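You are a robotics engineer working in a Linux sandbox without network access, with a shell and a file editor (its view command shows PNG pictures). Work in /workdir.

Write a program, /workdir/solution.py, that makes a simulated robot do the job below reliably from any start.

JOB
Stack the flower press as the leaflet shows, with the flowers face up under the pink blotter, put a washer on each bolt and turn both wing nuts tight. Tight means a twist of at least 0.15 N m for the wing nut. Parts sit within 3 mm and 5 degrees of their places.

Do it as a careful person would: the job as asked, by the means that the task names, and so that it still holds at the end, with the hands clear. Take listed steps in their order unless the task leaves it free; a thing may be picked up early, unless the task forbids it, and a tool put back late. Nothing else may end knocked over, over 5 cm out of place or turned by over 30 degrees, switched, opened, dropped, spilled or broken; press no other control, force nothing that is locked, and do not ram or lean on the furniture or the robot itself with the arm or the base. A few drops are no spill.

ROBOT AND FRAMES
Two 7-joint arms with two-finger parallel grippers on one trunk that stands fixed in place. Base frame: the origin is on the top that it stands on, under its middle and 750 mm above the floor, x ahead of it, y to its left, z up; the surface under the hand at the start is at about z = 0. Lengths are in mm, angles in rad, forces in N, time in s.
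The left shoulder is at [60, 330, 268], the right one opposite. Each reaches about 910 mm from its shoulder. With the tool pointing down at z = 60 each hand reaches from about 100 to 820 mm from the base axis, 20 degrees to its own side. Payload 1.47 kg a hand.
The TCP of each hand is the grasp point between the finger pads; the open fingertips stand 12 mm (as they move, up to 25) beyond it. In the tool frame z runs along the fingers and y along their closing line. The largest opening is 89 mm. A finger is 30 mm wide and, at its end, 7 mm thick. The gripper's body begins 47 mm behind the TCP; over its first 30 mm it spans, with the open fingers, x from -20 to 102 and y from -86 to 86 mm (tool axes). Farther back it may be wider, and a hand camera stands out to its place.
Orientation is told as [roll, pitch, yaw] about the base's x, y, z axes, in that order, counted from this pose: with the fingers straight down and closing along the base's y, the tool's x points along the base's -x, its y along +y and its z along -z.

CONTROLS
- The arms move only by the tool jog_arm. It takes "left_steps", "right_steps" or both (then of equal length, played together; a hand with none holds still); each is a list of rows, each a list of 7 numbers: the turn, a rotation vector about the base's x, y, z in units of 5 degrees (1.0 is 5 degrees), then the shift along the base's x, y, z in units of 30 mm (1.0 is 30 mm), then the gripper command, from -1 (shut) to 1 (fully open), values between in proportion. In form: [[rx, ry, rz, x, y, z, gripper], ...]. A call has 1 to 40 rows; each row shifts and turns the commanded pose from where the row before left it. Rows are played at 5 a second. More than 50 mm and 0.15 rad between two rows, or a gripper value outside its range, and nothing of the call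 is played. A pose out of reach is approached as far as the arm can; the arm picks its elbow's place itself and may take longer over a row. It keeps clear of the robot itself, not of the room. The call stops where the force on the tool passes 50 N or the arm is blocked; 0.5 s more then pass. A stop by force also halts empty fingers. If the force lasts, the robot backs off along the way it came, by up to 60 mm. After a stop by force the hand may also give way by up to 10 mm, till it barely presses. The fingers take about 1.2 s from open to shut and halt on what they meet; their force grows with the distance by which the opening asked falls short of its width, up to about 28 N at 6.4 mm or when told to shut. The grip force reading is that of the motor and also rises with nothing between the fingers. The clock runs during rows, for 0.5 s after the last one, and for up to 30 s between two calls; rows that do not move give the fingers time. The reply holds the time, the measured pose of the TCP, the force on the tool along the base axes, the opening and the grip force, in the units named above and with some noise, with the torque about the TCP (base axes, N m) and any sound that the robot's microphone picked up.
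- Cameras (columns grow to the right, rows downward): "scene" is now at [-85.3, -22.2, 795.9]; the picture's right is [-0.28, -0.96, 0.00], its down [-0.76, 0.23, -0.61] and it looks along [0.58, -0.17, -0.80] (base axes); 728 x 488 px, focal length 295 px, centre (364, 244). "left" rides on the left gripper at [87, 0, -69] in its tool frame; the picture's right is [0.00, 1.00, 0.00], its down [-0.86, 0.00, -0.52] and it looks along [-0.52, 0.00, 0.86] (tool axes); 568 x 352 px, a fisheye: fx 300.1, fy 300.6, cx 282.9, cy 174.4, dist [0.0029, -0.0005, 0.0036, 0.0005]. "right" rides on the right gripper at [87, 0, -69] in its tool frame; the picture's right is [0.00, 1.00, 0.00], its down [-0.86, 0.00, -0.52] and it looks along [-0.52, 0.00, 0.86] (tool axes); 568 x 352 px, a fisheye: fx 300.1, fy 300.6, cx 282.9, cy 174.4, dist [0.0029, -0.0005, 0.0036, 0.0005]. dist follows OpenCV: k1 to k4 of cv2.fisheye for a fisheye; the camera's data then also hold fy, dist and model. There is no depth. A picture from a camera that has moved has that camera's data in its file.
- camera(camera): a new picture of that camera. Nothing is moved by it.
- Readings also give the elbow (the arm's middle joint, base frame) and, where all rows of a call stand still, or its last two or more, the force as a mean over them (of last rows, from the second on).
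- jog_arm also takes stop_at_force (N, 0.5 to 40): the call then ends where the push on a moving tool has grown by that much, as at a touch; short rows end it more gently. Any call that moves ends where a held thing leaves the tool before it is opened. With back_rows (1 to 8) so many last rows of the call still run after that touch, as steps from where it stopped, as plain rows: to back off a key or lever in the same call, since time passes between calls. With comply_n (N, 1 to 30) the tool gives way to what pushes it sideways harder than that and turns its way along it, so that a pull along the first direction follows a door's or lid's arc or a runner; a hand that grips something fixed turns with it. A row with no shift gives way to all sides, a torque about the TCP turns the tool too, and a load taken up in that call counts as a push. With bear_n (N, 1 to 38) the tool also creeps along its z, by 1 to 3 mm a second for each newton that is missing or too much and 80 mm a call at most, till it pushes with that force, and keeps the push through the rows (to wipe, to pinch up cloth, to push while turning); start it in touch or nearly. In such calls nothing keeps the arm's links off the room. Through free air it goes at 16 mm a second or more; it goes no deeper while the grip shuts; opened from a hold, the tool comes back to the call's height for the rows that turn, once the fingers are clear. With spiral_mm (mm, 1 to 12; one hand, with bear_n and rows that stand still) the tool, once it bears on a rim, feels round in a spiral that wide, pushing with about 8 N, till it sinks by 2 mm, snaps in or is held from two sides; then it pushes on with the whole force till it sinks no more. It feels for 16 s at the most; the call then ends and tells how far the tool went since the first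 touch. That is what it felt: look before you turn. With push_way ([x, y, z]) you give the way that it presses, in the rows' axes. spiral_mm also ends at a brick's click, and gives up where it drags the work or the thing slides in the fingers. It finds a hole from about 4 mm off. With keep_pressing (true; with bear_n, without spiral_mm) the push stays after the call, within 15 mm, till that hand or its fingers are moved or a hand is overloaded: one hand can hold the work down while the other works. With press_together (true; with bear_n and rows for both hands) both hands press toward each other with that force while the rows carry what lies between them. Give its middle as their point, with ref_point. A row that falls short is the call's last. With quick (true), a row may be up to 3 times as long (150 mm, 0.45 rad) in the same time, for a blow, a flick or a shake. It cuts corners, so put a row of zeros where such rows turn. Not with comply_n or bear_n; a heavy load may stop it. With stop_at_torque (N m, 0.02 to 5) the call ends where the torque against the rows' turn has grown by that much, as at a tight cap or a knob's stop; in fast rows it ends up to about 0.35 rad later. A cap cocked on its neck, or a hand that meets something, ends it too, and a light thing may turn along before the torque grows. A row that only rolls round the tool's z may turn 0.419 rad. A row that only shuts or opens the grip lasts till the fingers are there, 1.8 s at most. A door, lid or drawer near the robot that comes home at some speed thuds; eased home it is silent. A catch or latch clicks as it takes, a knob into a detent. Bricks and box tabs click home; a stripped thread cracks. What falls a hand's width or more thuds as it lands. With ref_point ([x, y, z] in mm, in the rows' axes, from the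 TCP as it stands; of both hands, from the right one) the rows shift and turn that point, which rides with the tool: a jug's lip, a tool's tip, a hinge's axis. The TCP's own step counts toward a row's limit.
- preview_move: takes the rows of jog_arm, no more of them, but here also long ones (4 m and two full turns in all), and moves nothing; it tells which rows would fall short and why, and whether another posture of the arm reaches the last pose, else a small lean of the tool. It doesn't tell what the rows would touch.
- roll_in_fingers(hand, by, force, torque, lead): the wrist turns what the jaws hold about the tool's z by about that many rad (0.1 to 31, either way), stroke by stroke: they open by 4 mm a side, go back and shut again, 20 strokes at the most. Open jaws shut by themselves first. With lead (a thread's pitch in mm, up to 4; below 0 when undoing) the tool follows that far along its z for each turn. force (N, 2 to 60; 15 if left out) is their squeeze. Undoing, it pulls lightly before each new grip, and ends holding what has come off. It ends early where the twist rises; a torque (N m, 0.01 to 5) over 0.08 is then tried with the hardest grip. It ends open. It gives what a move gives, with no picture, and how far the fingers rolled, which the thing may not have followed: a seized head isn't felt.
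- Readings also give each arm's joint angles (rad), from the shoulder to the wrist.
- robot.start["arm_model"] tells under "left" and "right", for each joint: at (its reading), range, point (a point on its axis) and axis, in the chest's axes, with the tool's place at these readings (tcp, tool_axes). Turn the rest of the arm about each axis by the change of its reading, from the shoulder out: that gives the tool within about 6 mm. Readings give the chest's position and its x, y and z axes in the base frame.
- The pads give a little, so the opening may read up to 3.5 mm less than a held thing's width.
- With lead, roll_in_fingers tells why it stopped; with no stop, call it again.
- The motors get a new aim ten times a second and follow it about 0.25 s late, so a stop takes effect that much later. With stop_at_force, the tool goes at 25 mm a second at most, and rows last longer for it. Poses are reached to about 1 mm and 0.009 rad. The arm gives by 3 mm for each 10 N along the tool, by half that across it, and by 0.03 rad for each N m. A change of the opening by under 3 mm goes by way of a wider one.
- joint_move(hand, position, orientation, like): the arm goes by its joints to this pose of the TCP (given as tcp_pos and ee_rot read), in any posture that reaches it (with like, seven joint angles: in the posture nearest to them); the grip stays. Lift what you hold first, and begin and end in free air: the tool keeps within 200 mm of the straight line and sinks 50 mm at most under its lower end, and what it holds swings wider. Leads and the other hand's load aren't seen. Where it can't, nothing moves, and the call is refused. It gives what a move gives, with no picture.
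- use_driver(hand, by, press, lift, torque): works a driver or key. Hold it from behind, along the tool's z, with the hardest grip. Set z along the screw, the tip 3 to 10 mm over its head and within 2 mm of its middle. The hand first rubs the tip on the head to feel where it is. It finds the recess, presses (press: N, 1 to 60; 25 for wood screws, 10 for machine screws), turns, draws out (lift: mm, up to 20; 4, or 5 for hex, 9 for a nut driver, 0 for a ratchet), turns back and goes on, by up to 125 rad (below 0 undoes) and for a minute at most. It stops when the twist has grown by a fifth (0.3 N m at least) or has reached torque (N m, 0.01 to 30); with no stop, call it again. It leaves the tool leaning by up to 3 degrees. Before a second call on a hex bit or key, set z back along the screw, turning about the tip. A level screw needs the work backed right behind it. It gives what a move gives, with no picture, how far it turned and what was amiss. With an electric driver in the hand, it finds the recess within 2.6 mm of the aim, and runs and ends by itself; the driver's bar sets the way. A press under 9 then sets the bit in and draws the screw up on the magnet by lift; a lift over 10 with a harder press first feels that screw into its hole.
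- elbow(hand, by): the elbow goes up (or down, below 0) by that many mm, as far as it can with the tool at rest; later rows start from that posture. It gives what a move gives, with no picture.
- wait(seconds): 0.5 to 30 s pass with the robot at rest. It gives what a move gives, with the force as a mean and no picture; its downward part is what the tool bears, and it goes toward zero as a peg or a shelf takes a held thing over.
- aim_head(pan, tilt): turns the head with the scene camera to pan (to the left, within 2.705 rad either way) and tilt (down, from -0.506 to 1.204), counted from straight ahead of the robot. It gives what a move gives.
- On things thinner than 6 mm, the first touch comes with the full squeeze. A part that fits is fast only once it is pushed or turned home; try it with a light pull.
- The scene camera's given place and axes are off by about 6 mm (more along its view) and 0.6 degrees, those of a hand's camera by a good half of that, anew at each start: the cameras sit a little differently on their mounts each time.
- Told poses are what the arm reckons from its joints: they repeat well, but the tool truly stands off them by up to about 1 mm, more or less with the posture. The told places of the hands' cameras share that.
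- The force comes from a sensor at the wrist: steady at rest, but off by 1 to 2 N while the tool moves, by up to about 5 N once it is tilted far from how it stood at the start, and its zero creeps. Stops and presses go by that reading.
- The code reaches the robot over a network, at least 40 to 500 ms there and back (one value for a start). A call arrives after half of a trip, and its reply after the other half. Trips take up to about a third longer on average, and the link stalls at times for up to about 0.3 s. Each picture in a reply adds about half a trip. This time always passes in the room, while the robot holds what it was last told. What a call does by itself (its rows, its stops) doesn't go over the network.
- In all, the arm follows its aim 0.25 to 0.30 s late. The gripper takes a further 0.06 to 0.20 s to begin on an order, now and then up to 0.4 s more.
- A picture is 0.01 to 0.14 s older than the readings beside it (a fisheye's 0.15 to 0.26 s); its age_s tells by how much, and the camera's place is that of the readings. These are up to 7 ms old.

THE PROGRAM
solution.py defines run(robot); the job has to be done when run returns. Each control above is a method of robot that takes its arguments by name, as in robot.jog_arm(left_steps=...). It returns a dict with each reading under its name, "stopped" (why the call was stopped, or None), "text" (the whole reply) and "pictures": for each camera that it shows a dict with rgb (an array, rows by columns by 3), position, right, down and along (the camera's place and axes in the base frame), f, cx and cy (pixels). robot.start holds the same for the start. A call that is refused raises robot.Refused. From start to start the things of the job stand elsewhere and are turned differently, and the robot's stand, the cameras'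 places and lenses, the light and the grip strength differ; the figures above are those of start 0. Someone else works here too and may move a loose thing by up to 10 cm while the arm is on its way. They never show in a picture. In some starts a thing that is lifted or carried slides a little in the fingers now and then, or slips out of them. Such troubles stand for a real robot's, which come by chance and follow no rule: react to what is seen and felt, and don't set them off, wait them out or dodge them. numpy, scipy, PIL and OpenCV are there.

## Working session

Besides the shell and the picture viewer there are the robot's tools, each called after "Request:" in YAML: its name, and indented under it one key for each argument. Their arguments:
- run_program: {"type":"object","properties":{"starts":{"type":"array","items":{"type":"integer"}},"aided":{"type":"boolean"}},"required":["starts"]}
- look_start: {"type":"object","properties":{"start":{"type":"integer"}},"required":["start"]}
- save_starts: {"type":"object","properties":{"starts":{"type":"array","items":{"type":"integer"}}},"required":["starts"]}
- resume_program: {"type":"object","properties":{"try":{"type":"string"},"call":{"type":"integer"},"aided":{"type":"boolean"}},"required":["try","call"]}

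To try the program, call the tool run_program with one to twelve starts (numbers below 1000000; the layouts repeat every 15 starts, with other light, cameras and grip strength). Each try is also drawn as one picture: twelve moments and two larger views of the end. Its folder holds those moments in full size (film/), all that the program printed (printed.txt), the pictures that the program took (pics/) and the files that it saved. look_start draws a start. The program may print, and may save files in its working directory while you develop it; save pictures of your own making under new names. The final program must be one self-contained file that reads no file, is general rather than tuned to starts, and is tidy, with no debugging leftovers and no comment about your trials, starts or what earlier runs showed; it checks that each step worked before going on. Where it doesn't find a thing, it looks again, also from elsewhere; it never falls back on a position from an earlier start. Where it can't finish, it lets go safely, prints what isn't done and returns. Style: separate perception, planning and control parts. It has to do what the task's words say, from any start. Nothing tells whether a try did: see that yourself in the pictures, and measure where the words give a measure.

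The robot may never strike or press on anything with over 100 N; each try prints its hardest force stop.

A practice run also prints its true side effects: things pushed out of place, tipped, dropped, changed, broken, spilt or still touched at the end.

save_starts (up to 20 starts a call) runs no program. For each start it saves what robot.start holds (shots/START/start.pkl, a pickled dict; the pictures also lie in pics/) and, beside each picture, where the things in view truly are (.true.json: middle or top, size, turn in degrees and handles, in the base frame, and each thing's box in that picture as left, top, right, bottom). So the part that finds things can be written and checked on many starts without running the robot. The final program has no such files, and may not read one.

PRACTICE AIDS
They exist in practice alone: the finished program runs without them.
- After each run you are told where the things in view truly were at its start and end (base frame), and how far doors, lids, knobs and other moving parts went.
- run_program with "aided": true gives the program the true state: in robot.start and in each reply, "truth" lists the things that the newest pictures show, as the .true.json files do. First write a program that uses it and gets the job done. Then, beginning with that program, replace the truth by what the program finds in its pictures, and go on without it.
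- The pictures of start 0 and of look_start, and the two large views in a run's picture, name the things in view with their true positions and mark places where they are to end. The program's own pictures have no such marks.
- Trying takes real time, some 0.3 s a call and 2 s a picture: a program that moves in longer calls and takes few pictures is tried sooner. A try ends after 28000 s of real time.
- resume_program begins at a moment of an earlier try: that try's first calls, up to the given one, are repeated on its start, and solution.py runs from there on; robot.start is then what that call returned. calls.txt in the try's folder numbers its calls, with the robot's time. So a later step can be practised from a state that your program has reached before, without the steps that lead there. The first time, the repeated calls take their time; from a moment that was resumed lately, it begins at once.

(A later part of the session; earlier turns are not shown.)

```bash
cd /workdir && cat src/50_job.py
```

```text
# ======================================================================================================================
# Control: the job
# ======================================================================================================================

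ATTEMPTS = 7
SQUEEZE = {"base": 7.0, "top": 7.0, "nut": 6.0}
LIGHT_SQUEEZE = 4.5
FORK_OPENING, CLEAR_OF_WINGS = 13.5, 42.0
TIGHT, MAX_STROKES = 0.33, 26
SIDE_NAMES = {1: "left", -1: "right"}


class Job:
    def __init__(self, robot):
        self.robot = robot
        self.hands = {side: Hand(robot, name) for side, name in SIDE_NAMES.items()}
        self.scene = None
        self.doubts = []

    # ---- Getting about ----

    def obstacles(self, hand):
        carries_press = hand.load is not None and hand.load.kind == "base"
        return Obstacles(self.scene, self.scene.press if carries_press else None)

    def way_to(self, hand, goal):
        boxes = gripper_boxes(hand.asked_opening)
        if hand.load:
            points = hand.load.points()
            boxes.append((points.min(0), points.max(0)))
        return plan_way(self.obstacles(hand), hand.side, frame(*hand.aim), goal, boxes)

    def travel(self, hand, goal):
        hand.move(*self.way_to(hand, goal))

    def take(self, side):
        """The hand of this side in its rest posture, with the other one out of its way."""
        for hand in (self.hands[-side], self.hands[side]):
            hand.park()
        return self.hands[side]

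    def take_nearer(self, pose):
        return self.take(1 if pose[1, 3] > 0 else -1)

    # ---- Looking ----

    def views_from_above(self, side, second_round=False):
        hand = self.take(side)
        hand.asked_opening = 0.0
        views = []
        for pose in survey_poses(side, second_round):
            hand.move(pose)
            views.append(hand.look())
        return views

    def survey(self, rounds=(False,)):
        views = [view for second_round in rounds for side in (-1, 1) for view in self.views_from_above(side, second_round)]
        self.scene = read_scene(views, self.scene)
        if self.scene is None:
            raise Trouble("the mat is not in view")

    def close_views(self, hand, point, wide):
        hand.asked_opening = 0.0
        views = []
        for pose in sorted(close_poses(point, wide), key=lambda pose: apart(pose, hand.pose)):
            self.travel(hand, pose)
            views.append(hand.look())
        return views

    def see_press(self, hand):
        """Bring the press's pose and state up to date. Returns whether it was seen."""
        press = self.scene.press
        found = read_press(self.close_views(hand, press.pose[:3, 3], True), replace(press, pose=facing_as(press.pose, LEFTWARD)))
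        self.scene.press = found or press
        return found is not None

    def calibrate(self, side):
        """Find out how this hand's camera sits, from several views of a plate on its rails."""
        if self.scene is None:
            self.survey()
        plates = [part for part in find_boards(self.views_from_above(side), [PLATE_REST + 4])
                  if lies_on_rails(part, self.scene.mat)]
        if not plates:
            raise Trouble("no plate is seen on its rails")
        hand = self.hands[side]
        plate = min(plates, key=lambda part: apart(part.pose, frame(520, side * 250)) + self.doubt(part))
        fits = []
        for pose in calibration_poses(side, plate.pose):
            self.travel(hand, pose)
            fits.append(fit_level_plate(hand.look(), replace(plate, pose=fits[0].pose) if fits else plate))
        mount, pose, miss = calibrate_mount(fits, PLATE_REST)
        if min(fit.support for fit in fits) < 0.55 or miss > 0.45 or not lies_on_rails(replace(plate, pose=pose), self.scene.mat):
            self.doubts.append(plate.pose)
            raise Trouble("the views of the plate do not agree")
        hand.mount = mount

    def doubt(self, part):
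        """A cost for a part at a place where a closer look has failed before."""
        return 1000 * sum(apart(part.pose, pose) < 15 for pose in self.doubts)

    def choose(self, kind, point):
        """The loose part of this kind that lies nearest to a point."""
        if not any(part.kind == kind for part in self.scene.parts):
            self.survey((False, True))
        parts = [part for part in self.scene.parts if part.kind == kind]
        if not parts:
            raise Trouble(f"no {kind} is to be seen")
        return min(parts, key=lambda part: apart(part.pose, frame(*point)) + self.doubt(part))

    def follow_load(self, hand, view):
        """Bring the load's pose in the fingers up to date. Returns how far it has moved there, or None."""
        found = fit_held(view, replace(hand.load, pose=hand.load_pose), hand.pose)
        if found is None:
            return None
        ends = np.array([(-1, 0, 0), (1, 0, 0)]) * SIZES[found.kind][0] / 2
        moved = np.linalg.norm(carry(found.pose, ends) - carry(hand.load_pose, ends), axis=1).max()
        hand.load.pose = inverse(hand.pose) @ found.pose
        return moved

    # ---- Picking up and putting down ----

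    def pick_up(self, part):
        """Returns the hand that holds the part and whether the part sits square in it."""
        hand = self.take_nearer(part.pose)
        found = fit_part(self.close_views(hand, part.pose[:3, 3], SIZES[part.kind][0] > 100), part)
        if found is None:
            self.doubts.append(part.pose)
            raise Trouble(f"the {part.kind} is not where it was seen")
        part.pose = found.pose
        obstacles = Obstacles(self.scene, part)
        plans = [(cost + (0 if side == hand.side else 5), side, grasp)
                 for side in SIDE_NAMES for cost, grasp in plan_grasps(obstacles, side, part)]
        for _, side, grasp in sorted(plans, key=lambda plan: plan[0]):
            hand, goal = hand if side == hand.side else self.take(side), part.pose @ grasp.pose
            hand.asked_opening = grasp.opening
            way = self.way_to(hand, goal @ frame(z=APPROACH))
            if hand.can_reach(*way, goal):
                hand.move(*way)
                self.close_on(hand, part, grasp)
                return hand, grasp.square
        raise Trouble(f"the fingers have no room at the {part.kind}")

    def close_on(self, hand, part, grasp):
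        """From just above a part: look once more, go down, grip and lift."""
        shift, turn = 1.5, 1e-5 if part.kind == "washer" else 0.03
        fit = fit_outline([hand.look()], part.outline, part.pose, level_slack(shift, turn), (6, 3, 2.5, 2))
        if fit.support < 0.45:
            raise Trouble(f"the {part.kind} has moved")
        goal = fit.pose @ grasp.pose
        down = -goal[:3, 2]
        hand.settle(goal @ frame(z=APPROACH))
        if not hand.advance(APPROACH - (4 if grasp.on_ground else 0), 4.0, 3.0, down) and grasp.on_ground:
            hand.advance(9, 2.5, 0.8, down)
        if (goal[:3, 3] - hand.pose[:3, 3]) @ down > 2.5:
            raise Trouble(f"a finger met something on its way to the {part.kind}")
        if grasp.on_ground:
            hand.lift(max(finger_length(grasp.width) - finger_length(grasp.opening), 0) + 0.2)
        hand.set_opening(grasp.width - SQUEEZE.get(part.kind, LIGHT_SQUEEZE))
        if not hand.grips():
            raise Trouble(f"the fingers missed the {part.kind}")
        held = inverse(hand.pose) @ fit.pose
        hand.load = replace(part, pose=shifted(held, dy=-carry(held, (0, 0, SIZES[part.kind][2] / 2))[1] * grasp.square))
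        self.scene.parts = [other for other in self.scene.parts if other is not part]
        hand.lift(10, step=3.0)

    def put_down(self, hand):
        """Lay the load on a free place."""
        load = hand.load
        for _, goal in plan_put_downs(self.scene, hand.side, load, hand.opening, hand.load_pose):
            way = self.way_to(hand, shifted(goal, dz=10))
            if hand.can_reach(*way, goal):
                break
        else:
            raise Trouble(f"there is no place to put the {load.kind}")
        hand.move(*way, step=25.0)
        hand.advance(12, 3.0, 1.2)
        laid = replace(load, pose=levelled(hand.load_pose, PLATE_REST if load.kind in PLATES else MAT_TOP))
        hand.release(10)
        if load.kind == "base":
            self.scene.press = laid
        else:
            self.scene.parts.append(laid)
        hand.move(frame(*hand.aim) @ frame(z=APPROACH), step=8.0, rest=0)

    def fetch(self, kind, point):
        """Pick up a part so that it sits square in the fingers, if need be by laying it straight first."""
        for _ in range(4):
            hand, square = self.pick_up(self.choose(kind, point))
            hand.lift(25)
            seen = self.follow_load(hand, hand.look()) is not None
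            if square and seen and tilt_of(hand.load.pose) < 0.2:
                return hand
            self.put_down(hand)
        raise Trouble(f"the {kind} does not sit square in the fingers")

    # ---- Building the press ----

    def place_base(self):
        self.survey()
        if self.scene.press is None:
            self.survey((False, True))
        if self.scene.press is None:
            raise Trouble("the base is not to be seen")
        if not lies_fit_for_work(self.scene) or work_room(Obstacles(self.scene, self.scene.press), self.scene.press.pose) > 5:
            self.move_press()
        elif not self.see_press(self.take_nearer(self.scene.press.pose)):
            raise Trouble("the base is not where it was seen")

    def move_press(self):
        hand, _ = self.pick_up(self.scene.press)
        self.put_down(hand)
        if not (self.see_press(hand) and lies_fit_for_work(self.scene)):
            raise Trouble("the base does not lie where it was put")

    def ready_press(self):
        if not lies_fit_for_work(self.scene):
            self.move_press()
        return self.scene.press

    def sight_bolts(self, hand, end):
        """Measure the bolts and the load with the same camera. Returns the load's pose just above the tips."""
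        press, views = self.scene.press, []
        for pose in sighting_poses(press, threading_pose(hand.side, press, hand.load, end), hand.load, end):
            self.travel(hand, pose)
            views.append(hand.look())
            if self.follow_load(hand, views[-1]) is None or tilt_of(hand.load.pose) > 0.35:
                raise Trouble(f"the {hand.load.kind} has shifted in the fingers")
            views[-1].hide(hand.load_pose, [box_of(hand.load.kind)])
        pose = fit_bolts(views, press, (end,) if end else ENDS)
        if pose is None:
            raise Trouble("the bolts are not where they were")
        press.pose = pose
        return threading_pose(hand.side, press, hand.load, end)

    def thread(self, hand, end):
        """Lower the load onto one bolt, or onto both (`end` 0), till the tips are in its holes."""
        for offset in ((0, 0), (0, 0), (0.9, 0), (-0.9, 0), (0, 0.9), (0, -0.9)):
            target = shifted(self.sight_bolts(hand, end), *offset)
            for _ in range(3):
                goal = target @ inverse(hand.load.pose)
                hand.move(shifted(goal, dz=8), goal, step=20.0)
                hand.settle(goal)
                moved = self.follow_load(hand, hand.look())
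                if moved is None or moved < 0.9:
                    break
            hand.advance(10, 2.0 if hand.load.kind == "nut" else 2.5, 0.8)
            if hand.load_pose[2, 3] < self.scene.press.bolt(end)[2] - 2.7:
                return
            hand.lift(14, step=5.0)
        raise Trouble(f"the {hand.load.kind} does not go onto the bolts")

    def lay_on_stack(self, hand, end):
        """Thread the load, take it down as far as the fingertips allow, let go and look at the press."""
        self.thread(hand, end)
        lowest = min(hand.load_pose[2, 3], hand.pose[2, 3] - finger_length(hand.opening))
        room = lowest - self.scene.press.bolt(0, self.scene.press.height)[2] - 1.5
        if room > 0:
            hand.advance(room, 4.0, 2.5)
        hand.release()
        hand.lift(40)
        self.see_press(hand)

    def stack(self, count):
        """Bring the press to this many layers."""
        press = self.ready_press()
        if press.layers < count:
            self.lay_on_stack(self.fetch(LEAFLET_ORDER[count - 1], press.bolt(0)), 0)
        if self.scene.press.layers < count:
            raise Trouble("it does not lie flat on the stack")

    def put_washer(self, end):
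        press = self.ready_press()
        if end not in press.washers:
            self.lay_on_stack(self.fetch("washer", press.bolt(end)), end)
        if end not in self.scene.press.washers:
            raise Trouble("it is not on the bolt")

    def start_nut(self, end):
        """Set a nut on the bolt and turn it, bearing lightly, till its thread has taken."""
        press = self.ready_press()
        if end not in press.nuts:
            hand = self.fetch("nut", press.bolt(end))
            self.thread(hand, end)
            axis, hand.load = hand.load_pose[:3, 3], None
            hand.turn_about(axis, -THREADING_TURN, 0.12, bear_n=3)
            hand.release()
            hand.lift(30)
            self.see_press(hand)
        if end not in self.scene.press.nuts:
            raise Trouble("it is not on the bolt")

    # ---- Tightening ----

    def hold_press(self, hand):
        if not self.see_press(hand):
            raise Trouble("the press is not where it was")
        goal = holding_pose(self.ready_press(), hand.side)
        hand.asked_opening = 70.0
        self.travel(hand, levelled(goal, 160))
        hand.move(at_height(goal, 160), shifted(goal, dz=30))
        if hand.advance(30, 6.0, 4.0):
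            raise Trouble("a finger met something beside the press")
        hand.settle(goal, 0.6, 2)
        hand.set_opening(SIZES["base"][1] - 3)
        if not hand.grips():
            raise Trouble("the fingers missed the press")

    def see_nut(self, hand, end):
        press = self.scene.press
        nut = fit_seated_nut(self.close_views(hand, press.bolt(end), False), press, end)
        if nut is None:
            raise Trouble("the nut is not seen on its bolt")
        return nut

    def wind_up(self, hand, axis, zero):
        """Turn on in small steps for as long as the nut resists. Returns the twist that it bears at rest."""
        for _ in range(16):
            hand.pause()
            twist = hand.twist - zero
            if not 0.05 < twist < TIGHT:
                break
            hand.turn_about(axis, -0.04, 0.04)
        return twist

    def turn_tight(self, hand, nut):
        """Turn a nut stroke by stroke with the fingers as a fork about its wings. Returns the twist reached."""
        axis, middle = nut[:3, 3], middle_yaw(hand.side, nut)
        height = self.scene.press.bolt(0, self.scene.press.height + 7)[2] + finger_length(FORK_OPENING)
        fork = frame(*axis[:2], height, yaw=middle + np.radians(30) + wrap(yaw_of(nut) - middle - np.radians(30), np.pi))
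        hand.asked_opening = CLEAR_OF_WINGS
        self.travel(hand, shifted(fork, dz=28))
        if hand.advance(28, 5.0, 4.0):
            raise Trouble("a finger met something beside the nut")
        hand.settle(fork)
        for _ in range(MAX_STROKES):
            hand.pause()
            zero = hand.twist
            hand.set_opening(FORK_OPENING)
            if hand.opening > FORK_OPENING + 8:
                raise Trouble("the wings stand across the fingers")
            for _ in range(4):
                hand.turn_about(axis, middle - np.pi / 2 - hand.aim[5], 0.1, stop_at_torque=0.12)
                twist = self.wind_up(hand, axis, zero)
                if twist >= TIGHT:
                    return twist
                if hand.aim[5] < middle - np.radians(75):
                    break
            hand.set_opening(CLEAR_OF_WINGS)
            hand.move(frame(*fork[:3, 3], yaw=hand.aim[5] + np.radians(190)), rest=0)
        raise Trouble("the nut keeps turning freely")

    def tighten(self, end):
        """One hand holds the far end of the press while the other turns this end's nut."""
        holder, turner = self.take(-end), self.hands[end]
        self.hold_press(holder)
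        twist = self.turn_tight(turner, self.see_nut(turner, end))
        turner.set_opening(CLEAR_OF_WINGS)
        turner.lift(30)
        press = self.scene.press
        gap = self.see_nut(turner, end)[2, 3] - press.bolt(end, press.foot(end))[2]
        turner.park()
        holder.release(18)
        holder.park()
        if gap > 2.2:
            raise Trouble(f"the nut binds {gap:.1f} mm above its washer")
        print(f"The {SIDE_NAMES[end]} nut sits on its washer and bears {twist:.2f} N m.")

    def check(self):
        press_seen = self.see_press(self.take_nearer(self.scene.press.pose))
        press = self.scene.press
        if not (press_seen and press.layers == len(LEAFLET_ORDER) and len(press.washers) == len(press.nuts) == len(ENDS)):
            raise Trouble("the press does not look complete")

    # ---- The whole ----

    def let_go(self):
        """Take both hands off the work, lay down what they hold and bring them to the side."""
        for hand in sorted(self.hands.values(), key=lambda hand: tilt_of(hand.pose)):
            try:
                if hand.load is None and hand.grips() and not hand.resting:
                    hand.release()
                if hand.aim[2] < 130:
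                    hand.lift(130 - hand.aim[2])
                if hand.load:
                    self.put_down(hand)
            except Trouble as trouble:
                print(f"Letting go: {trouble}.")
                self.let_go_in_place(hand)
            hand.park()

    @staticmethod
    def let_go_in_place(hand):
        if hand.load:
            hand.advance(hand.aim[2], 3.0, 3.0)
            hand.release()
        hand.lift(max(130 - hand.aim[2], 1))

    def recover(self):
        """Start afresh from what is on the table now."""
        self.let_go()
        press = self.scene and self.scene.press
        in_place = press and self.see_press(self.take_nearer(press.pose)) and self.scene.press
        self.survey()
        if in_place:
            self.scene.press = in_place
        elif press:
            self.see_press(self.take_nearer(self.scene.press.pose))

    def steps(self):
        steps = [(f"calibrating the {name} camera", partial(self.calibrate, side)) for side, name in SIDE_NAMES.items()]
        steps.append(("placing the base", self.place_base))
        steps += [(f"layer {count}, the {kind}", partial(self.stack, count)) for count, kind in enumerate(LEAFLET_ORDER, 1)]
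        for what, action in (("the {} washer", self.put_washer), ("starting the {} nut", self.start_nut),
                             ("tightening the {} nut", self.tighten)):
            steps += [(what.format(name), partial(action, end)) for end, name in SIDE_NAMES.items()]
        return steps + [("trying the left nut again", partial(self.tighten, 1)), ("the last look", self.check)]

    def attempt(self, name, action):
        for attempt in range(ATTEMPTS):
            try:
                if attempt:
                    self.recover()
                action()
                return True
            except (Trouble, self.robot.Refused) as trouble:
                print(f"Trouble with {name}: {trouble}.")
        return False

    def run(self):
        steps = self.steps()
        while steps and self.attempt(*steps[0]):
            steps.pop(0)
        try:
            self.let_go()
        except (Trouble, self.robot.Refused) as trouble:
            print(f"The hands are not at rest: {trouble}.")
        print("Not done: " + "; ".join(name for name, _ in steps) + "." if steps else "The press is stacked and tight.")


def run(robot):
    Job(robot).run()
```

```bash
cd /workdir && cat src/20_find.py
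```

```text
# ======================================================================================================================
# Perception: finding the things
# ======================================================================================================================

NEUTRAL_TONE = np.array([0.29, -0.07], np.float32)
BOARD_FACE = (149.0, 51.0)
TABLE_AREA = ((200.0, -620.0), (700.0, 720.0))


@dataclass(eq=False)
class Part:
    kind: str
    pose: np.ndarray
    score: float = 1.0

    def outline(self, eye):
        if self.kind == "nut":
            return nut_outline(eye)
        return washer_outline(eye) if self.kind == "washer" else plate_outline(self.kind, eye)

    def points(self):
        """Points that stand for the part's body, in the world's frame."""
        if self.kind == "washer":
            return carry(self.pose, np.concatenate([ring(16) * SIZES["washer"][0] / 2 + z * UP for z in (0, 4)]))
        return carry(self.pose, NUT_FILLING[::3] if self.kind == "nut" else box_points(*box_of(self.kind)))


@dataclass(eq=False)
class Press(Part):
    """The base with what has been put on it. Its ends are 1 and -1, after the sign of their x."""
    layers: int = 0
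    washers: frozenset = frozenset()
    nuts: frozenset = frozenset()

    @property
    def top_kind(self):
        return LEAFLET_ORDER[self.layers - 1] if self.layers else "base"

    @property
    def height(self):
        return BASE_FACE + sum(SIZES[kind][2] for kind in LEAFLET_ORDER[:self.layers])

    def foot(self, end):
        """The height from which this end's bolt stands free."""
        return self.height + (SIZES["washer"][2] if end in self.washers else 0)

    def bolt(self, end, z=BOLT_TOP):
        return carry(self.pose, (end * BOLT_X, 0, z))

    def lies_flat(self):
        """Whether all four corners rest on the mat."""
        return np.abs(carry(self.pose, box_corners(*box_of("base"))[::2])[:, 2] - MAT_TOP).max() < 2.8

    def bolts_outline(self, eye, ends=ENDS):
        return sum((bolt_outline(end * BOLT_X, self.foot(end), eye) for end in ends if end not in self.nuts), NO_OUTLINE)

    def face_outline(self, eye):
        return rectangle_outline((*SIZES[self.top_kind][:2], self.height), eye)

    def outline(self, eye):
        return self.face_outline(eye) + self.bolts_outline(eye)

    def points(self):
        low, high = box_of("base")
        pieces = [box_points(low, (*high[:2], self.height))]
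        for end in ENDS:
            radius, top = (16, BOLT_TOP + 14) if end in self.nuts else (BOLT_RADIUS, BOLT_TOP)
            pieces.append(box_points((end * BOLT_X - radius, -radius, self.height), (end * BOLT_X + radius, radius, top)))
        return carry(self.pose, np.concatenate(pieces))


@dataclass
class Scene:
    """What lies on the table. `parts` are the loose ones."""
    mat: np.ndarray
    leaflet: np.ndarray
    press: Press
    parts: list


def greenness(tones):
    return (np.linalg.norm(tones, axis=-1) < 0.15).astype(np.float32)


def greyness(tones):
    return np.clip(1.75 - np.linalg.norm(tones - NEUTRAL_TONE, axis=-1) / 0.11, 0, 1)


def brassiness(tones):
    return np.clip((tones[..., 1] - 0.5 * tones[..., 0] - 0.08) / 0.14, 0, 1)


def level_grid(low, high, z, cell):
    x, y = np.meshgrid(np.arange(low[0], high[0], cell), np.arange(low[1], high[1], cell))
    return np.stack([x, y, np.full_like(x, z)], -1)


def colour_share(views, points, measure):
    """How well each point has a colour, as a mean over the views that show it, and whether any view does."""
    total = count = 0
    for view in views:
        pixels = view.project(points)
        shown = view.shows(pixels)
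        total, count = total + shown * measure(view.sample(pixels, view.tones)), count + shown
    return total / np.maximum(count, 1), count > 0


def peaks(values, floor, spacing):
    """Indices of the local maxima above `floor`, the highest first."""
    found = np.argwhere((values >= cv2.dilate(values, np.ones((spacing, spacing), np.uint8))) & (values > floor))
    return [tuple(index) for index in sorted(found, key=lambda index: -values[tuple(index)])]


def distinct(parts, spacing):
    """The best of each group of parts that lie at one place."""
    kept = []
    for part in sorted(parts, key=lambda part: -part.score):
        if all(apart(part.pose, other.pose) > spacing for other in kept):
            kept.append(part)
    return kept


def find_mat(views):
    """The mat's frame, with x across it and away from the robot, or None."""
    grid = level_grid(*TABLE_AREA, MAT_TOP, 3.0)
    green = cv2.morphologyEx((colour_share(views, grid, greenness)[0] > 0.4).astype(np.uint8), cv2.MORPH_OPEN,
                             np.ones((2, 2), np.uint8))
    _, labels, stats, _ = cv2.connectedComponentsWithStats(cv2.dilate(green, np.ones((9, 9), np.uint8)))
    if len(stats) < 2:
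        return None
    inside = (labels == 1 + np.argmax(stats[1:, cv2.CC_STAT_AREA])) & (green > 0)
    centre, sides, degrees = cv2.minAreaRect(grid[inside][:, :2].astype(np.float32))
    if np.abs(np.sort(sides) - np.sort(MAT_SIZE[:2])).max() > 40:
        return None
    yaw = wrap(np.radians(degrees + (90 if sides[0] > sides[1] else 0)), np.pi)
    return fit_outline(views, lambda eye: rectangle_outline(MAT_SIZE, eye), frame(*centre, yaw=yaw), level_slack(5, 0.02)).pose


def find_leaflet(views, mat):
    """The frame in the middle of the leaflet's foot, with x toward the mat and z up the sheet, or None.

    The white margin along the foot is told from the bare table before it and beside it.
    """
    def whiteness(poses, z):
        line = [(0, y, z) for y in np.linspace(-0.5, 0.5, 60) * LEAFLET_WIDTH]
        grey, shown = colour_share(views, np.array([carry(pose, line) for pose in poses]), greyness)
        return np.where(shown, grey, 0.5).mean(1)

    near_edge = mat[0, 3] - MAT_SIZE[0] / 2
    poses = [frame(x, 0, 0, pitch=-LEAFLET_LEAN, yaw=yaw)
             for x in np.arange(near_edge - 140, near_edge + 30, 2) for yaw in np.radians(np.arange(-15, 16))]
    steps = whiteness(poses, 4) - whiteness(poses, -4)
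    poses = [poses[np.argmax(steps)] @ frame(y=y) for y in range(-200, 201, 2)]
    return poses[np.argmax(whiteness(poses, 4) + whiteness(poses, 8))] if steps.max() > 0.2 else None


def rectangles(view, z, sizes):
    """Where rectangles of these sizes show on the level z: (score, pose of the face, size), the best first."""
    cell = 2.0
    middle = view.on_level(view.centre, z)
    half = max(1.1 * np.linalg.norm(middle - view.eye), 170.0)
    grid = level_grid(middle[:2] - half, middle[:2] + half, z, cell)
    pixels = view.project(grid)
    hidden = cv2.erode(view.shows(pixels).astype(np.uint8), np.ones((3, 3), np.uint8)) == 0
    colours = view.sample(pixels) @ EDGE_CHANNELS.T
    slope_x, slope_y = (cv2.Sobel(colours, cv2.CV_32F, *order) / 8 for order in ((1, 0), (0, 1)))
    xx, xy, yy = (np.sum(a * b, 2) for a, b in ((slope_x, slope_x), (slope_x, slope_y), (slope_y, slope_y)))
    shape, angles = hidden.shape[::-1], np.arange(0, 180, 3)
    scores = np.zeros((len(sizes), len(angles)) + hidden.shape, np.float32)
    for turn, angle in enumerate(angles):
        c, s = float(np.cos(np.radians(angle))), float(np.sin(np.radians(angle)))
        along = np.sqrt(np.maximum(c * c * xx + 2 * c * s * xy + s * s * yy, 0))
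        across = np.sqrt(np.maximum(xx + yy - along ** 2, 0))
        straighten = cv2.getRotationMatrix2D((shape[0] / 2, shape[1] / 2), float(angle), 1)
        flanks, ends = (cv2.dilate(cv2.warpAffine(np.where(hidden, 0.4, np.clip((a - 2 * b - 0.5) / 3, 0, 1)), straighten,
                                                  shape), np.ones(kernel, np.uint8))
                        for a, b, kernel in ((across, along, (3, 1)), (along, across, (1, 5))))
        for index, (length, width) in enumerate(np.round(np.array(sizes) / cell).astype(int)):
            long, short = cv2.blur(flanks, (length - 4, 1)), cv2.blur(ends, (1, width - 4))
            sides = [np.roll(long, width // 2, 0), np.roll(long, width // 2 - width, 0),
                     np.roll(short, length // 2, 1), np.roll(short, length // 2 - length, 1)]
            score = (2 * sides[0] + 2 * sides[1] + sides[2] + sides[3] + 2 * np.minimum(sides[0], sides[1])) / 8
            scores[index, turn] = cv2.warpAffine(score, straighten, shape, flags=cv2.WARP_INVERSE_MAP | cv2.INTER_LINEAR)
    found = []
    for size, by_angle in zip(sizes, scores):
        best = by_angle.max(0)
        for at in peaks(best + 0.01 * cv2.blur(best, (5, 5)), 0.62, 9)[:16]:
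            yaw = np.radians(angles[np.argmax(by_angle[:, at[0], at[1]])])
            found.append((float(best[at]), frame(*grid[at], yaw=yaw), size))
    return sorted(found, key=lambda option: -option[0])


def face_kind(views, face):
    """What the colours on a board's upper face say that it is; a bare brown face counts as a spacer."""
    points = carry(face, level_grid((-50, -16), (51, 17), 0.0, 4.0).reshape(-1, 3))
    samples = [view.sample(pixels, view.tones)[view.shows(pixels)] for view in views for pixels in [view.project(points)]]
    tones = max(samples, key=len)
    if len(tones) < 0.3 * len(points) or greenness(tones).mean() > 0.25:
        return None
    red, yellow = np.median(tones, 0)
    printed = np.percentile(tones[:, 0], 95) > red + 0.12
    if yellow < 0.05 and red > 0.46:
        return "pink blotter"
    if printed:
        return "flower blotter" if yellow < 0.05 else "top"
    return "spacer" if yellow > 0.1 else None


def has_bolts(views, face):
    shares = [colour_share(views, carry(face, [(end * BOLT_X, 0, z) for z in range(5, 24, 2)]), greyness)[0].mean()
              for end in ENDS]
    return max(shares) > 0.45


def board_face(eye):
    return rectangle_outline((*BOARD_FACE, 0), eye)


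def fit_leaning_face(views, face):
    """The best fit of a board's face that may lean any way from this level guess."""
    fits = [fit_outline(views, board_face, face @ frame(roll=roll, pitch=pitch), (6, 6, 8, 0.2, 0.15, 0.1), (12, 7, 3))
            for roll, pitch in ((0.3, 0), (-0.3, 0), (0.65, 0), (-0.65, 0), (0, 0.25), (0, -0.25))]
    return max(fits, key=lambda fit: fit.support)


def find_boards(views, levels, leaning=False):
    """The boards whose upper faces lie about on these levels. A brown board with bolts is told as the base."""
    sizes = [(BOARD_FACE[0], BOARD_FACE[1] * share) for share in ((1, 0.86, 0.72) if leaning else (1,))]
    options = [option for view in views for z in levels for option in rectangles(view, z, sizes)]
    faces, tried = [], []
    for _, face, _ in sorted(options, key=lambda option: -option[0]):
        if any(apart(face, other.pose) < 25 and other.score > 0.8 for other in faces):
            continue
        if any(np.linalg.norm((face - other)[:3, 3]) < 6 for other in tried) or face_kind(views, face) is None:
            continue
        tried.append(face)
        fit = fit_outline(views, board_face, face, (4, 4, 5, 0.05, 0.05, 0.05))
        if leaning and fit.support < 0.75:
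            fit = max(fit, fit_leaning_face(views, face), key=lambda fit: fit.support)
        kind = face_kind(views, fit.pose)
        if kind and fit.support > 0.5:
            faces.append(Part("base" if kind == "spacer" and has_bolts(views, fit.pose) else kind, fit.pose, fit.support))
    boards = []
    for face in distinct(faces, 20):
        board = (Press if face.kind == "base" else Part)(face.kind, face.pose @ frame(z=-SIZES[face.kind][2]))
        fit = fit_outline(views, board.outline, board.pose, (2, 2, 3, 0.05, 0.05, 0.03), (3, 2.5, 2))
        if fit.support > 0.55:
            boards.append(Part(face.kind, fit.pose, fit.support))
    return boards


def blobs(views, measure, radius, floor):
    """Points in space at which a spot of a colour, about `radius` wide, shows in the views."""
    maps = []
    for view in views:
        spread = 0.6 * radius * view.focal[0] / (1.15 * view.eye[2])
        mask = measure(view.tones) * view.clear
        maps.append(cv2.GaussianBlur(mask, (0, 0), spread) - cv2.GaussianBlur(mask, (0, 0), 2.5 * spread))
    heights = np.arange(0.0, 72.0)
    spots = []
    for view, values in zip(views, maps):
        for row, column in peaks(values, floor, 9)[:12]:
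            line = np.array([view.on_level((column, row), z) for z in heights])
            total = count = 0
            for other, other_values in zip(views, maps):
                pixels = other.project(line)
                shown = other.shows(pixels)
                total, count = total + shown * other.sample(pixels, other_values), count + shown
            scores = total / (count + 0.3) - 1e-4 * np.abs(heights - 14)
            point = line[np.argmax(scores)]
            if scores.max() > 0.7 * floor and np.all((TABLE_AREA[0] < point[:2]) & (point[:2] < TABLE_AREA[1])):
                spots.append(Part("spot", frame(*point), float(scores.max())))
    return distinct(spots, 1.6 * radius)


def find_washers(views):
    washers = []
    for spot in blobs(views, greyness, 9.0, 0.2):
        fit = fit_outline(views, washer_outline, shifted(spot.pose, dz=-3), (2, 2, 4, 0.1, 0.1, 1e-5), (5, 3, 2.5, 2))
        face = carry(fit.pose, ring(12) * 6 + SIZES["washer"][2] * UP)
        if fit.support > 0.5 and colour_share(views, face, greyness)[0].mean() > 0.6:
            washers.append(Part("washer", fit.pose, fit.support))
    return distinct(washers, 12)


def nut_filling():
    """Points that fill a wing nut."""
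    points = np.mgrid[-16.2:17:1.2, -6:7:1.2, 0.4:17:1.2].reshape(3, -1).T
    radius = np.hypot(points[:, 0], points[:, 1])
    outline = np.array(WING_OUTLINE, np.float32)
    in_hub = (radius > NUT_HOLE) & (radius < HUB_RADIUS) & (points[:, 2] < HUB_HEIGHT)
    in_wing = np.array([cv2.pointPolygonTest(outline, (abs(x), z), False) >= 0 for x, _, z in points.tolist()])
    return points[in_hub | (in_wing & (np.abs(points[:, 1]) < WING_THICKNESS / 2))]


def all_turns():
    """Rotations spread over all ways in which a wing nut can lie."""
    turns = []
    for tilt in np.radians(np.arange(0, 181, 18)):
        for way in np.linspace(0, np.pi, max(1, round(10 * np.sin(tilt))), endpoint=False):
            turns += [Rotation.from_euler("zyz", [way, tilt, yaw]).as_matrix() for yaw in np.radians(np.arange(0, 360, 15))]
    return np.array(turns)


NUT_FILLING, NUT_TURNS = nut_filling(), all_turns()
NUT_MIDDLE = np.array([0.0, 0.0, 7.0])


def nut_overlaps(views, middle, turns):
    """How well the silhouettes of a nut at `middle`, turned in each of these ways, cover the brass in the views."""
    cell, count = 1.5, 30
    ticks = (np.arange(count) + 0.5 - count / 2) * cell
    common = either = 0
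    for view in views:
        sight = unit(middle - view.eye)
        right = unit(np.cross(view.pose[:3, 1], sight))
        axes = np.stack([right, np.cross(sight, right)], 1)
        pixels = view.project(middle + np.stack(np.meshgrid(ticks, ticks), -1).reshape(-1, 2) @ axes.T)
        shown = view.shows(pixels).astype(np.float32)
        brass = brassiness(view.sample(pixels, view.tones)) * shown
        cells = ((NUT_FILLING - NUT_MIDDLE) @ (turns.transpose(0, 2, 1) @ axes) / cell + count / 2).astype(int)
        covered = np.zeros((len(turns), count * count), np.float32)
        covered[np.arange(len(turns))[:, None], cells[..., 1] * count + cells[..., 0]] = 1
        common, either = common + covered @ brass, either + covered @ (shown - brass) + brass.sum()
    return common / np.maximum(either, 1)


def nut_pose(middle, turn):
    pose = frame(*middle)
    pose[:3, :3] = turn
    return pose @ frame(*-NUT_MIDDLE)


def find_nuts(views):
    """The nuts, with their rough poses."""
    nuts = []
    for spot in blobs(views, brassiness, 11.0, 0.2):
        overlaps = nut_overlaps(views, spot.pose[:3, 3], NUT_TURNS) + 0.05 * NUT_TURNS[:, 2, 2]
        if overlaps.max() > 0.35:
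            nuts.append(Part("nut", nut_pose(spot.pose[:3, 3], NUT_TURNS[np.argmax(overlaps)]), float(overlaps.max())))
    return nuts


def fit_nut(views, rough):
    """The exact pose of a nut from close views: the likeliest ways of lying are fitted and compared."""
    middle = carry(rough, NUT_MIDDLE)
    overlaps = nut_overlaps(views, middle, NUT_TURNS)
    starts = [NUT_TURNS[np.argmax(overlaps + NUT_TURNS[:, 2, 2] * 10)]]
    for turn in NUT_TURNS[np.argsort(-overlaps)[:60]]:
        relative = np.abs((np.array(starts).transpose(0, 2, 1) @ turn)[:, 0, 0]), np.array(starts)[:, :, 2] @ turn[:, 2]
        if len(starts) < 7 and np.minimum(*relative).max() < np.cos(0.5):
            starts.append(turn)
    nuts = []
    for turn in starts:
        fit = fit_outline(views, nut_outline, nut_pose(middle, turn), (2, 2, 2, 0.2, 0.2, 0.2), (7, 5, 3, 2.5, 2))
        overlap = nut_overlaps(views, carry(fit.pose, NUT_MIDDLE), fit.pose[None, :3, :3])[0]
        nuts.append(Part("nut", fit.pose, (fit.support + overlap) / 2))
    return max(nuts, key=lambda nut: nut.score)


def press_among(boards, before):
    """The press, and the boards that are not its upper face. A press that has not moved is kept as it was known."""
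    on_top = "base" if before is None or before.top_kind == "spacer" else before.top_kind
    press, loose = before, []
    for board in boards:
        face = board.pose @ frame(z=SIZES[board.kind][2])
        if board.kind != on_top:
            kind = "spacer" if board.kind == "base" else board.kind
            loose.append(Part(kind, face @ frame(z=-SIZES[kind][2]), board.score))
        elif before is None:
            press = Press("base", face @ frame(z=-BASE_FACE))
        elif apart(face, before.pose) > 5 or abs(wrap(yaw_of(face) - yaw_of(before.pose), np.pi)) > 0.06:
            press = replace(before, pose=facing_as(face, before.pose) @ frame(z=-before.height))
    return press, loose


def read_scene(views, before, thorough=False):
    """Everything on the table. What the views do not show of the mat, the leaflet and the press is kept from before."""
    mat = find_mat(views)
    if mat is None and before is None:
        return None
    mat = before.mat if mat is None else mat
    leaflet = find_leaflet(views, mat)
    if leaflet is not None:
        for view in views:
            view.hide(leaflet, [((0, -LEAFLET_WIDTH / 2, z), (0, LEAFLET_WIDTH / 2, z + 50)) for z in range(0, 250, 50)])
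    elif before is not None:
        leaflet = before.leaflet
    press = before.press if before else None
    levels = [18.0] + ([MAT_TOP + press.height] if press and press.layers > 1 else [])
    press, parts = press_among(find_boards(views, (14.0, 30.0, 46.0, 62.0) if thorough else levels, thorough), press)
    for view in views:
        for part in parts + ([press] if press else []):
            if getattr(part, "top_kind", part.kind) == "flower blotter":
                low, high = box_of("flower blotter")
                view.hide(part.pose, [(low, (*high[:2], getattr(part, "height", high[2])))])
    for small, ends in ((find_washers(views), press.washers if press else ()), (find_nuts(views), press.nuts if press else ())):
        parts += [part for part in small if all(apart(part.pose, frame(*press.bolt(end))) > 12 for end in ends)]
    parts = [part for part in parts if abs(carry(inverse(mat), part.pose[:3, 3])[1]) < MAT_SIZE[1] / 2 + 150]
    return Scene(mat, leaflet, press, parts)


def straightened(views, part, tolerance, height_slack):
    """The part fitted once more as level, if its length rises by less than `tolerance`."""
    if tilt_of(part.pose) * SIZES[part.kind][0] > tolerance:
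        return part
    slack = (1, 1, height_slack, 1e-5, 1e-5, 1e-5 if part.kind == "washer" else 0.03)
    return replace(part, pose=fit_outline(views, part.outline, levelled(part.pose), slack, (3, 2)).pose)


def fit_part(views, part):
    """A part with its exact pose from close views, or None if it is not about where it was."""
    if part.kind == "nut":
        near = [nut for nut in find_nuts(views) if apart(nut.pose, part.pose) < 25]
        found = fit_nut(views, near[0].pose) if near else None
    else:
        slack = (3, 3, 3, 0.15, 0.15, 1e-5) if part.kind == "washer" else (3, 3, 3, 0.05, 0.05, 0.05)
        fit = fit_outline(views, part.outline, part.pose, slack)
        found = replace(part, pose=fit.pose, score=fit.support)
    if found is None or found.score < 0.55:
        return None
    return straightened(views, found, 5.0 if part.kind == "nut" else 3.0, 1.0)


def fit_level_plate(view, plate):
    """A plate's fit in one view of a camera whose place is known only roughly."""
    starts = [levelled(plate.pose) @ frame(x, y) for x, y in product((0, -9, 9), repeat=2)]
    fits = [fit_outline([view], plate.outline, start, (10, 10, 10, 0.01, 0.01, 0.1), (12, 6, 3, 2)) for start in starts]
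    return max(fits, key=lambda fit: fit.support)


def fit_held(view, part, hand):
    """A part between the fingers of a hand at the pose `hand`, followed if it has slid or swung, or None."""
    steady = {"washer": (1.5, 1.5, 0.2, 0.02, 0.02, 1e-5), "nut": (1, 2, 0.5, 0.08, 0.03, 0.05)}.get(
        part.kind, (2, 1, 1.5, 0.03, 0.05, 0.03))
    fit = fit_outline([view], part.outline, part.pose, steady, (6, 3, 2.5, 2))
    if fit.support < 0.65 or apart(fit.pose, part.pose) > 2:
        loose = np.maximum(steady, (2, 2, 2, 0.05, 0.05, 0)) * (1, 1, 1, 2, 2, 1)
        starts = [turned(shifted(part.pose, *(hand[:3, :3] @ (along, 0, down))), part.pose[:3, 3], hand[:3, 1] * swing)
                  for along, down, swing in product((0, -7, 7), (0, -4), (0, -0.2, 0.2))]
        slid = max((fit_outline([view], part.outline, start, loose) for start in starts), key=lambda fit: fit.support)
        fit = slid if slid.support > fit.support + 0.12 else fit
    if fit.support < 0.5:
        return None
    return straightened([view], replace(part, pose=fit.pose, score=fit.support), 2.5, 0.2)


def fit_bolts(views, press, ends):
    """The press's pose from its bolts alone, or None."""
    fit = fit_outline(views, lambda eye: press.bolts_outline(eye, ends), levelled(press.pose, MAT_TOP),
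                      level_slack(2, 0.02 if len(ends) > 1 else 1e-5), (7, 5, 3, 2.5, 2))
    return fit.pose if fit.support > 0.5 and fit.seen > 12 else None


def fit_seated_nut(views, press, end):
    """The pose of the nut that sits upright on this end's bolt, or None."""
    turns = np.array([frame(yaw=yaw)[:3, :3] for yaw in np.radians(np.arange(0, 180, 6))])
    fits = []
    for z in np.linspace(press.height + SIZES["washer"][2], BOLT_TOP - 3, 4):
        middle = press.bolt(end, z + NUT_MIDDLE[2])
        overlaps = nut_overlaps(views, middle, turns)
        if overlaps.max() > 0.15:
            start = nut_pose(middle, turns[np.argmax(overlaps)])
            fits.append(fit_outline(views, nut_outline, start, (2, 2, 2, 1e-5, 1e-5, 0.1), (7, 5, 3, 2.5, 2)))
    fits = [fit for fit in fits if fit.support > 0.5 and apart(fit.pose, frame(*press.bolt(end))) < 4.5]
    return max(fits, key=lambda fit: fit.support).pose if fits else None


def read_press(views, press):
    """The press from close views, with one layer more if that is what they show, or None if it is not there."""
    faces = [face for _, face, _ in rectangles(views[0], press.bolt(0, press.height)[2], [BOARD_FACE])]
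    starts = [press.pose] + [facing_as(face, press.pose) @ frame(z=-press.height) for face in faces if apart(face, press.pose) < 40][:2]
    options = []
    for layers, start in product(range(press.layers, min(press.layers + 1, len(LEAFLET_ORDER)) + 1), starts):
        option = replace(press, layers=layers)
        fit = fit_outline(views, option.face_outline, start, (3, 3, 3, 0.01, 0.02, 0.05))
        option.pose, option.score = fit.pose, fit.support - 0.15 * abs(fit.pose[2, 3] - press.pose[2, 3])
        kind = face_kind(views, option.pose @ frame(z=option.height))
        if kind == (option.top_kind if layers else "spacer") and option.score > 0.4:
            options.append(option)
    if not options:
        return None
    found = max(options, key=lambda option: option.score)
    if found.lies_flat():
        found.pose = fit_outline(views, found.outline, levelled(found.pose, MAT_TOP), level_slack(1, 0.02), (3, 2)).pose
    if found.layers == len(LEAFLET_ORDER):
        found.nuts = frozenset(end for end in ENDS if fit_seated_nut(views, found, end) is not None)
        rings = {end: found.bolt(end, found.height + SIZES["washer"][2]) + ring(24) * 7.0 for end in ENDS}
        found.washers = frozenset(end for end in ENDS if end in found.nuts & press.washers
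                                  or colour_share(views, rings[end], greyness)[0].mean() > 0.6)
    return found
```

```bash
cd /workdir && cat dev/devlib.py dev/off.py dev/mk.sh dev/tr.sh dev/t15.py dev/t9.py dev/t8.py; ls dev runs
```

```text
# ---------------- development only ----------------
import pickle, time, sys, traceback, builtins
LOG=[]; OUT=open('out.txt','w'); T0=time.time()
def dprint(*a): builtins.print(*a,file=OUT,flush=True)
def print(*a): dprint('##',*a); builtins.print(*a)
def P(T):
    if T is None: return 'None'
    e=np.degrees(Rotation.from_matrix(T[:3,:3]).as_euler('xyz'))
    return '(%.1f %.1f %.1f | %.1f %.1f %.1f)'%(*T[:3,3],*e)
def callers(n=4):
    f=sys._getframe(2); names=[]
    while f and len(names)<n:
        if not f.f_code.co_name.startswith(('_d','<','move')): names.append(f.f_code.co_name)
        f=f.f_back
    return names
_look=Hand.look
def _dlook(self):
    v=_look(self); v.index=len(LOG)
    LOG.append(dict(pic=self.reply['pictures'][self.name],hand=self.name,mount=self.mount.copy(),pose=self.pose,opening=self.opening,truth=self.reply.get('truth'),who=callers(),t=self.reply['time_s'],load=self.load and (self.load.kind,self.load.pose.copy())))
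    dprint(f'   pic {v.index} {self.name} {LOG[-1]["who"][:2]}')
    return v
Hand.look=_dlook
_play=Hand._play
NCALL=[0]
def _dplay(self,stations,**o):
    try: return _play(self,stations,**o)
    finally:
        r=self.reply
        extra=[l[:120] for l in r['text'].split('\n') if 'joints allow' not in l and not l.startswith(('left_','right_','time_s','chest','head','stopped'))]
        dprint('   . %.0f %s n%d %s w%.1f/%.1f F%s Tz%.2f J1 %.0f ey %.0f %s %s %s %s'%(r['time_s'],self.name[0],len(stations),P(self.pose),self.opening,self.asked_opening,np.round(r[self.name+'_ft_force'],1).tolist(),self.twist,np.degrees(r[self.name+'_joint angles'][0]),r[self.name+'_elbow'][1],callers(2),o or '',(r['stopped'] or '')[:90],extra or ''))
Hand._play=_dplay
def show(x):
    if isinstance(x,Press): return 'PRESS %s L%d w%s n%s s%.2f'%(P(x.pose),x.layers,sorted(x.washers),sorted(x.nuts),x.score)
    if isinstance(x,Part): return '%s %s s%.2f'%(x.kind,P(x.pose),x.score)
    if isinstance(x,Scene): return 'mat %s leaf %s\n      '%(P(x.mat),P(x.leaflet))+'\n      '.join(show(p) for p in [x.press]+x.parts)
    if isinstance(x,Grasp): return 'grasp %s w%.0f o%.0f g%d sq%d'%(P(x.pose),x.width,x.opening,x.on_ground,x.square)
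    if isinstance(x,np.ndarray) and x.shape==(4,4): return P(x)
    if isinstance(x,(list,tuple)): return '['+', '.join(show(y) for y in x[:3])+']'
    if isinstance(x,float): return '%.2f'%x
    return str(x)
CALLS=[]
def trace(name):
    f=globals()[name]
    def _dg(*a,**k):
        t=time.process_time()
        import copy
        CALLS.append((name,[[v.index for v in x] if isinstance(x,list) and x and isinstance(x[0],View) else x.index if isinstance(x,View) else dump(x) for x in a]))
        r=f(*a,**k); dprint(' >',name,'#%d'%(len(CALLS)-1),show(r),'cpu %.1f'%(time.process_time()-t)); return r
    globals()[name]=_dg
def dump(x):
    if isinstance(x,Part): return ('Part',type(x).__name__,{k:(v.copy() if isinstance(v,np.ndarray) else v) for k,v in vars(x).items()})
    if isinstance(x,Scene): return ('Scene',x.mat,x.leaflet,dump(x.press),[dump(p) for p in x.parts])
    if isinstance(x,(np.ndarray,int,float,str,tuple)) or x is None: return x
    return None
for _n in 'read_scene fit_part fit_held fit_bolts read_press fit_seated_nut calibrate_mount plan_grasps plan_put_downs'.split(): trace(_n)
_attempt=Job.attempt
def _dattempt(self,name,action):
    dprint('=====',name,'t',max(h.reply['time_s'] for h in self.hands.values()),'real %.0f'%(time.time()-T0))
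    return _attempt(self,name,action)
Job.attempt=_dattempt
def save_log():
    for l in LOG:
        if not isinstance(l['pic']['rgb'],bytes): l['pic']={**l['pic'],'rgb':cv2.imencode('.png',np.asarray(l['pic']['rgb']))[1].tobytes()}
    pickle.dump(LOG,open('log.pkl','wb')); pickle.dump(CALLS,open('calls.pkl','wb'))
_run=run
def run(robot):
    try: _run(robot)
    except Exception: dprint(traceback.format_exc()); raise
    finally: save_log(); dprint('real %.0f'%(time.time()-T0))
import sys,glob,pickle
sys.path.insert(0,'/workdir/dev')
for f in sorted(glob.glob('/workdir/src/*.py')): exec(compile(open(f).read(),f,'exec'))
from mont import mont
def P(T):
    if T is None: return 'None'
    e=np.degrees(Rotation.from_matrix(T[:3,:3]).as_euler('xyz'))
    return '(%.1f %.1f %.1f | %.1f %.1f %.1f)'%(*T[:3,3],*e)
def rundir(run): return sorted(glob.glob(f'/workdir/runs/{run}*'),key=len)[0]
def load(run):
    L=pickle.load(open(rundir(run)+'/log.pkl','rb'))
    for l in L:
        if isinstance(l['pic']['rgb'],bytes): l['pic']['rgb']=cv2.imdecode(np.frombuffer(l['pic']['rgb'],np.uint8),1)
    return L
def undump(x):
    if isinstance(x,tuple) and len(x) and isinstance(x[0],str):
        if x[0]=='Part': return globals()[x[1]](**x[2])
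        if x[0]=='Scene': return Scene(x[1],x[2],undump(x[3]),[undump(p) for p in x[4]])
    return x
def calls(run): return [(n,[undump(x) for x in a]) for n,a in pickle.load(open(rundir(run)+'/calls.pkl','rb'))]
def show(x):
    if isinstance(x,Press): return 'PRESS %s L%d w%s n%s s%.2f'%(P(x.pose),x.layers,sorted(x.washers),sorted(x.nuts),x.score)
    if isinstance(x,Part): return '%s %s s%.2f'%(x.kind,P(x.pose),x.score)
    if isinstance(x,Scene): return 'mat %s leaf %s\n      '%(P(x.mat),P(x.leaflet))+'\n      '.join(show(p) for p in [x.press]+x.parts)
    if isinstance(x,Grasp): return 'grasp %s w%.0f o%.0f g%d sq%d'%(P(x.pose),x.width,x.opening,x.on_ground,x.square)
    if isinstance(x,np.ndarray) and x.shape==(4,4): return P(x)
    if isinstance(x,(list,tuple)): return '['+', '.join(show(y) for y in x)+']'
    if isinstance(x,float): return '%.2f'%x
    return str(x)
def view_of(l,mount=None):
    v=View(l['pic'],l['mount'] if mount is None else mount); v.hide(l['pose'],finger_boxes(l['opening']),margin=4); v.clear[-22:]=0; v.rgb=l['pic']['rgb']; return v
def draw(v,fit=None,s=3,mask=False,crop=None):
    im=cv2.resize(v.rgb,None,fx=s,fy=s,interpolation=cv2.INTER_CUBIC)
    if mask:
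        c,_=cv2.findContours(cv2.resize(v.clear,None,fx=s,fy=s,interpolation=cv2.INTER_NEAREST),cv2.RETR_LIST,cv2.CHAIN_APPROX_NONE); cv2.drawContours(im,c,-1,(0,255,255),1)
    for f in (fit if isinstance(fit,list) else [fit] if fit else []):
        for m in f.matches:
            if m.view is not v: continue
            for p,q in zip(m.pixels,v.project(carry(f.pose,m.points))):
                cv2.circle(im,tuple(np.round((p+.5)*s-.5).astype(int).tolist()),1,(255,0,0),-1); cv2.circle(im,tuple(np.round((q+.5)*s-.5).astype(int).tolist()),1,(0,0,255),-1)
    if crop is not None:
        x,y,r=[int(a*s) for a in crop]; im=cv2.copyMakeBorder(im,r,r,r,r,cv2.BORDER_CONSTANT)[max(y,0):max(y,0)+2*r,max(x,0):max(x,0)+2*r]
    return im
#!/bin/sh
cd /workdir && cat src/*.py dev/devlib.py $1 > solution.py && python -m py_compile solution.py && python -m pyflakes solution.py 2>/dev/null | head
#!/bin/sh
# usage: tr.sh run before  -> context of each trouble
grep -n -B${2:-8} "^## Trouble" /workdir/runs/$1/out.txt | grep -v "   pic " | sed "s/ J1 [-0-9]* ey [-0-9]*//; s/'//g" | cut -c1-${3:-190}
exec(open('/workdir/dev/off.py').read())
import time,re
which=sys.argv[1]
for run in sorted(sum([glob.glob(f'/workdir/runs/{r}*') for r in sys.argv[2:]],[])):
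    run=run.split('/')[-1]; L=load(run); old={int(m[1]):m[2] for l in open(rundir(run)+'/out.txt') for m in [re.match(r' > \w+ #(\d+) (.*) cpu',l)] if m}
    print(run); lastkey=None
    for i,(n,a) in enumerate(calls(run)):
        if n!=which: continue
        vs=[view_of(L[k]) for k in a[0]]; t=time.time(); r=globals()[n](vs,*a[1:]); tr=L[a[0][0]]['truth']
        if n=='read_press':
            base=[x for x in tr or [] if 'base' in x['name']]
            key=(r.layers,r.washers,r.nuts) if r else None
            if key!=lastkey or not r or r.score<0.7: print('  ',i,show(r),'| old',old.get(i,'')[-28:],'|',base and (base[0]['centre'][:2],base[0]['yaw']),'%.1f'%(time.time()-t))
            lastkey=key
exec(open('/workdir/dev/data.py').read())
import time
for name,L,T in surveys():
    mat=[p for k,p,_ in T if k=='mat'][0]@frame(yaw=-np.pi/2); leaf=[p for k,p,_ in T if k=='leaflet'][0]@frame(yaw=-np.pi/2)@frame(96,pitch=-LEAFLET_LEAN)
    parts=[Part(k,p) for k,p,t in T if k not in('mat','leaflet','base')]
    for p in parts: p.pose[2,3]=max(p.pose[2,3],0)
    sc=Scene(mat,leaf,Press('base',[p for k,p,_ in T if k=='base'][0]),parts); sc.press.pose[2,3]=8
    out=name[4:]; t0=time.time()
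    for p in [sc.press]+parts:
        g=plan_grasps(Obstacles(sc,p),1 if p.pose[1,3]>0 else -1,p)
        out+=' %s:%s'%(p.kind[0],'%.0f'%g[0][0] if g else 'X')
        if p is sc.press: gp=g
    if gp:
        side=1 if sc.press.pose[1,3]>0 else -1
        load=replace(sc.press,pose=inverse(gp[0][1].pose)); pd=plan_put_downs(sc,side,load,52,sc.press.pose)
        out+='  put %s %s'%(show(pd[0][0]),np.round(carry(inverse(mat),(pd[0][1]@load.pose)[:3,3]))) if pd else ' NOPUT'
    print(out,'%.1f'%(time.time()-t0))
exec(open('/workdir/dev/data.py').read())
import time
for name,L,T in surveys():
    vs=[view_of(l) for l in L]; t0=time.time()
    mat=find_mat(vs); leaf=find_leaflet(vs,mat); t1=time.time()
    tl=[p for k,p,_ in T if k=='leaflet'][0]@frame(yaw=-np.pi/2)@frame(96)
    out='%s leaf %s'%(name[4:],leaf is not None and np.round([*(leaf[:2,3]-tl[:2,3]),np.degrees(yaw_of(leaf)-yaw_of(tl))]))
    for w in (vs[:2],vs[2:]):
        ps=find_boards(w,[18])
        out+='   '+' '.join('%s%.1f%s%s'%(p.kind[0],p.score,'*' if lies_on_rails(p,mat) else '','' if any(p.kind==k and apart(p.pose,q)<15 for k,q,_ in T) else '!!') for p in ps)
    print(out,'%.1f %.1f'%(t1-t0,time.time()-t1))
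dev:
arm.py
arm2.py
arm3.py
ba1.py
ba1b.py
ba2.py
carve.py
data.py
devlib.py
e3.py
e4.py
e5.py
e6.py
e7.py
e8.py
explore1.py
explore2.py
geo.py
mk.sh
mont.py
off.py
slides.py
t1.py
t10.py
t11.py
t12.py
t13.py
t14.py
t15.py
t2.py
t3.py
t4.py
t5.py
t6.py
t7.py
t8.py
t9.py
tr.sh
x004.pkl
xlib.py

runs:
002_start1
003_start0
004_start0
005_start0
006_start0
007_start0
007_start5
008_start0
009_start0
010_start0
011_start15
011_start16
011_start17
011_start18
011_start19
011_start20
011_start21
011_start22
012_start18
012_start22
013_start15
013_start18
014_start10
014_start11
014_start12
014_start13
014_start14
014_start8
014_start9
015_start1
015_start3
016_start0
016_start10
016_start13
016_start2
016_start4
016_start7
```

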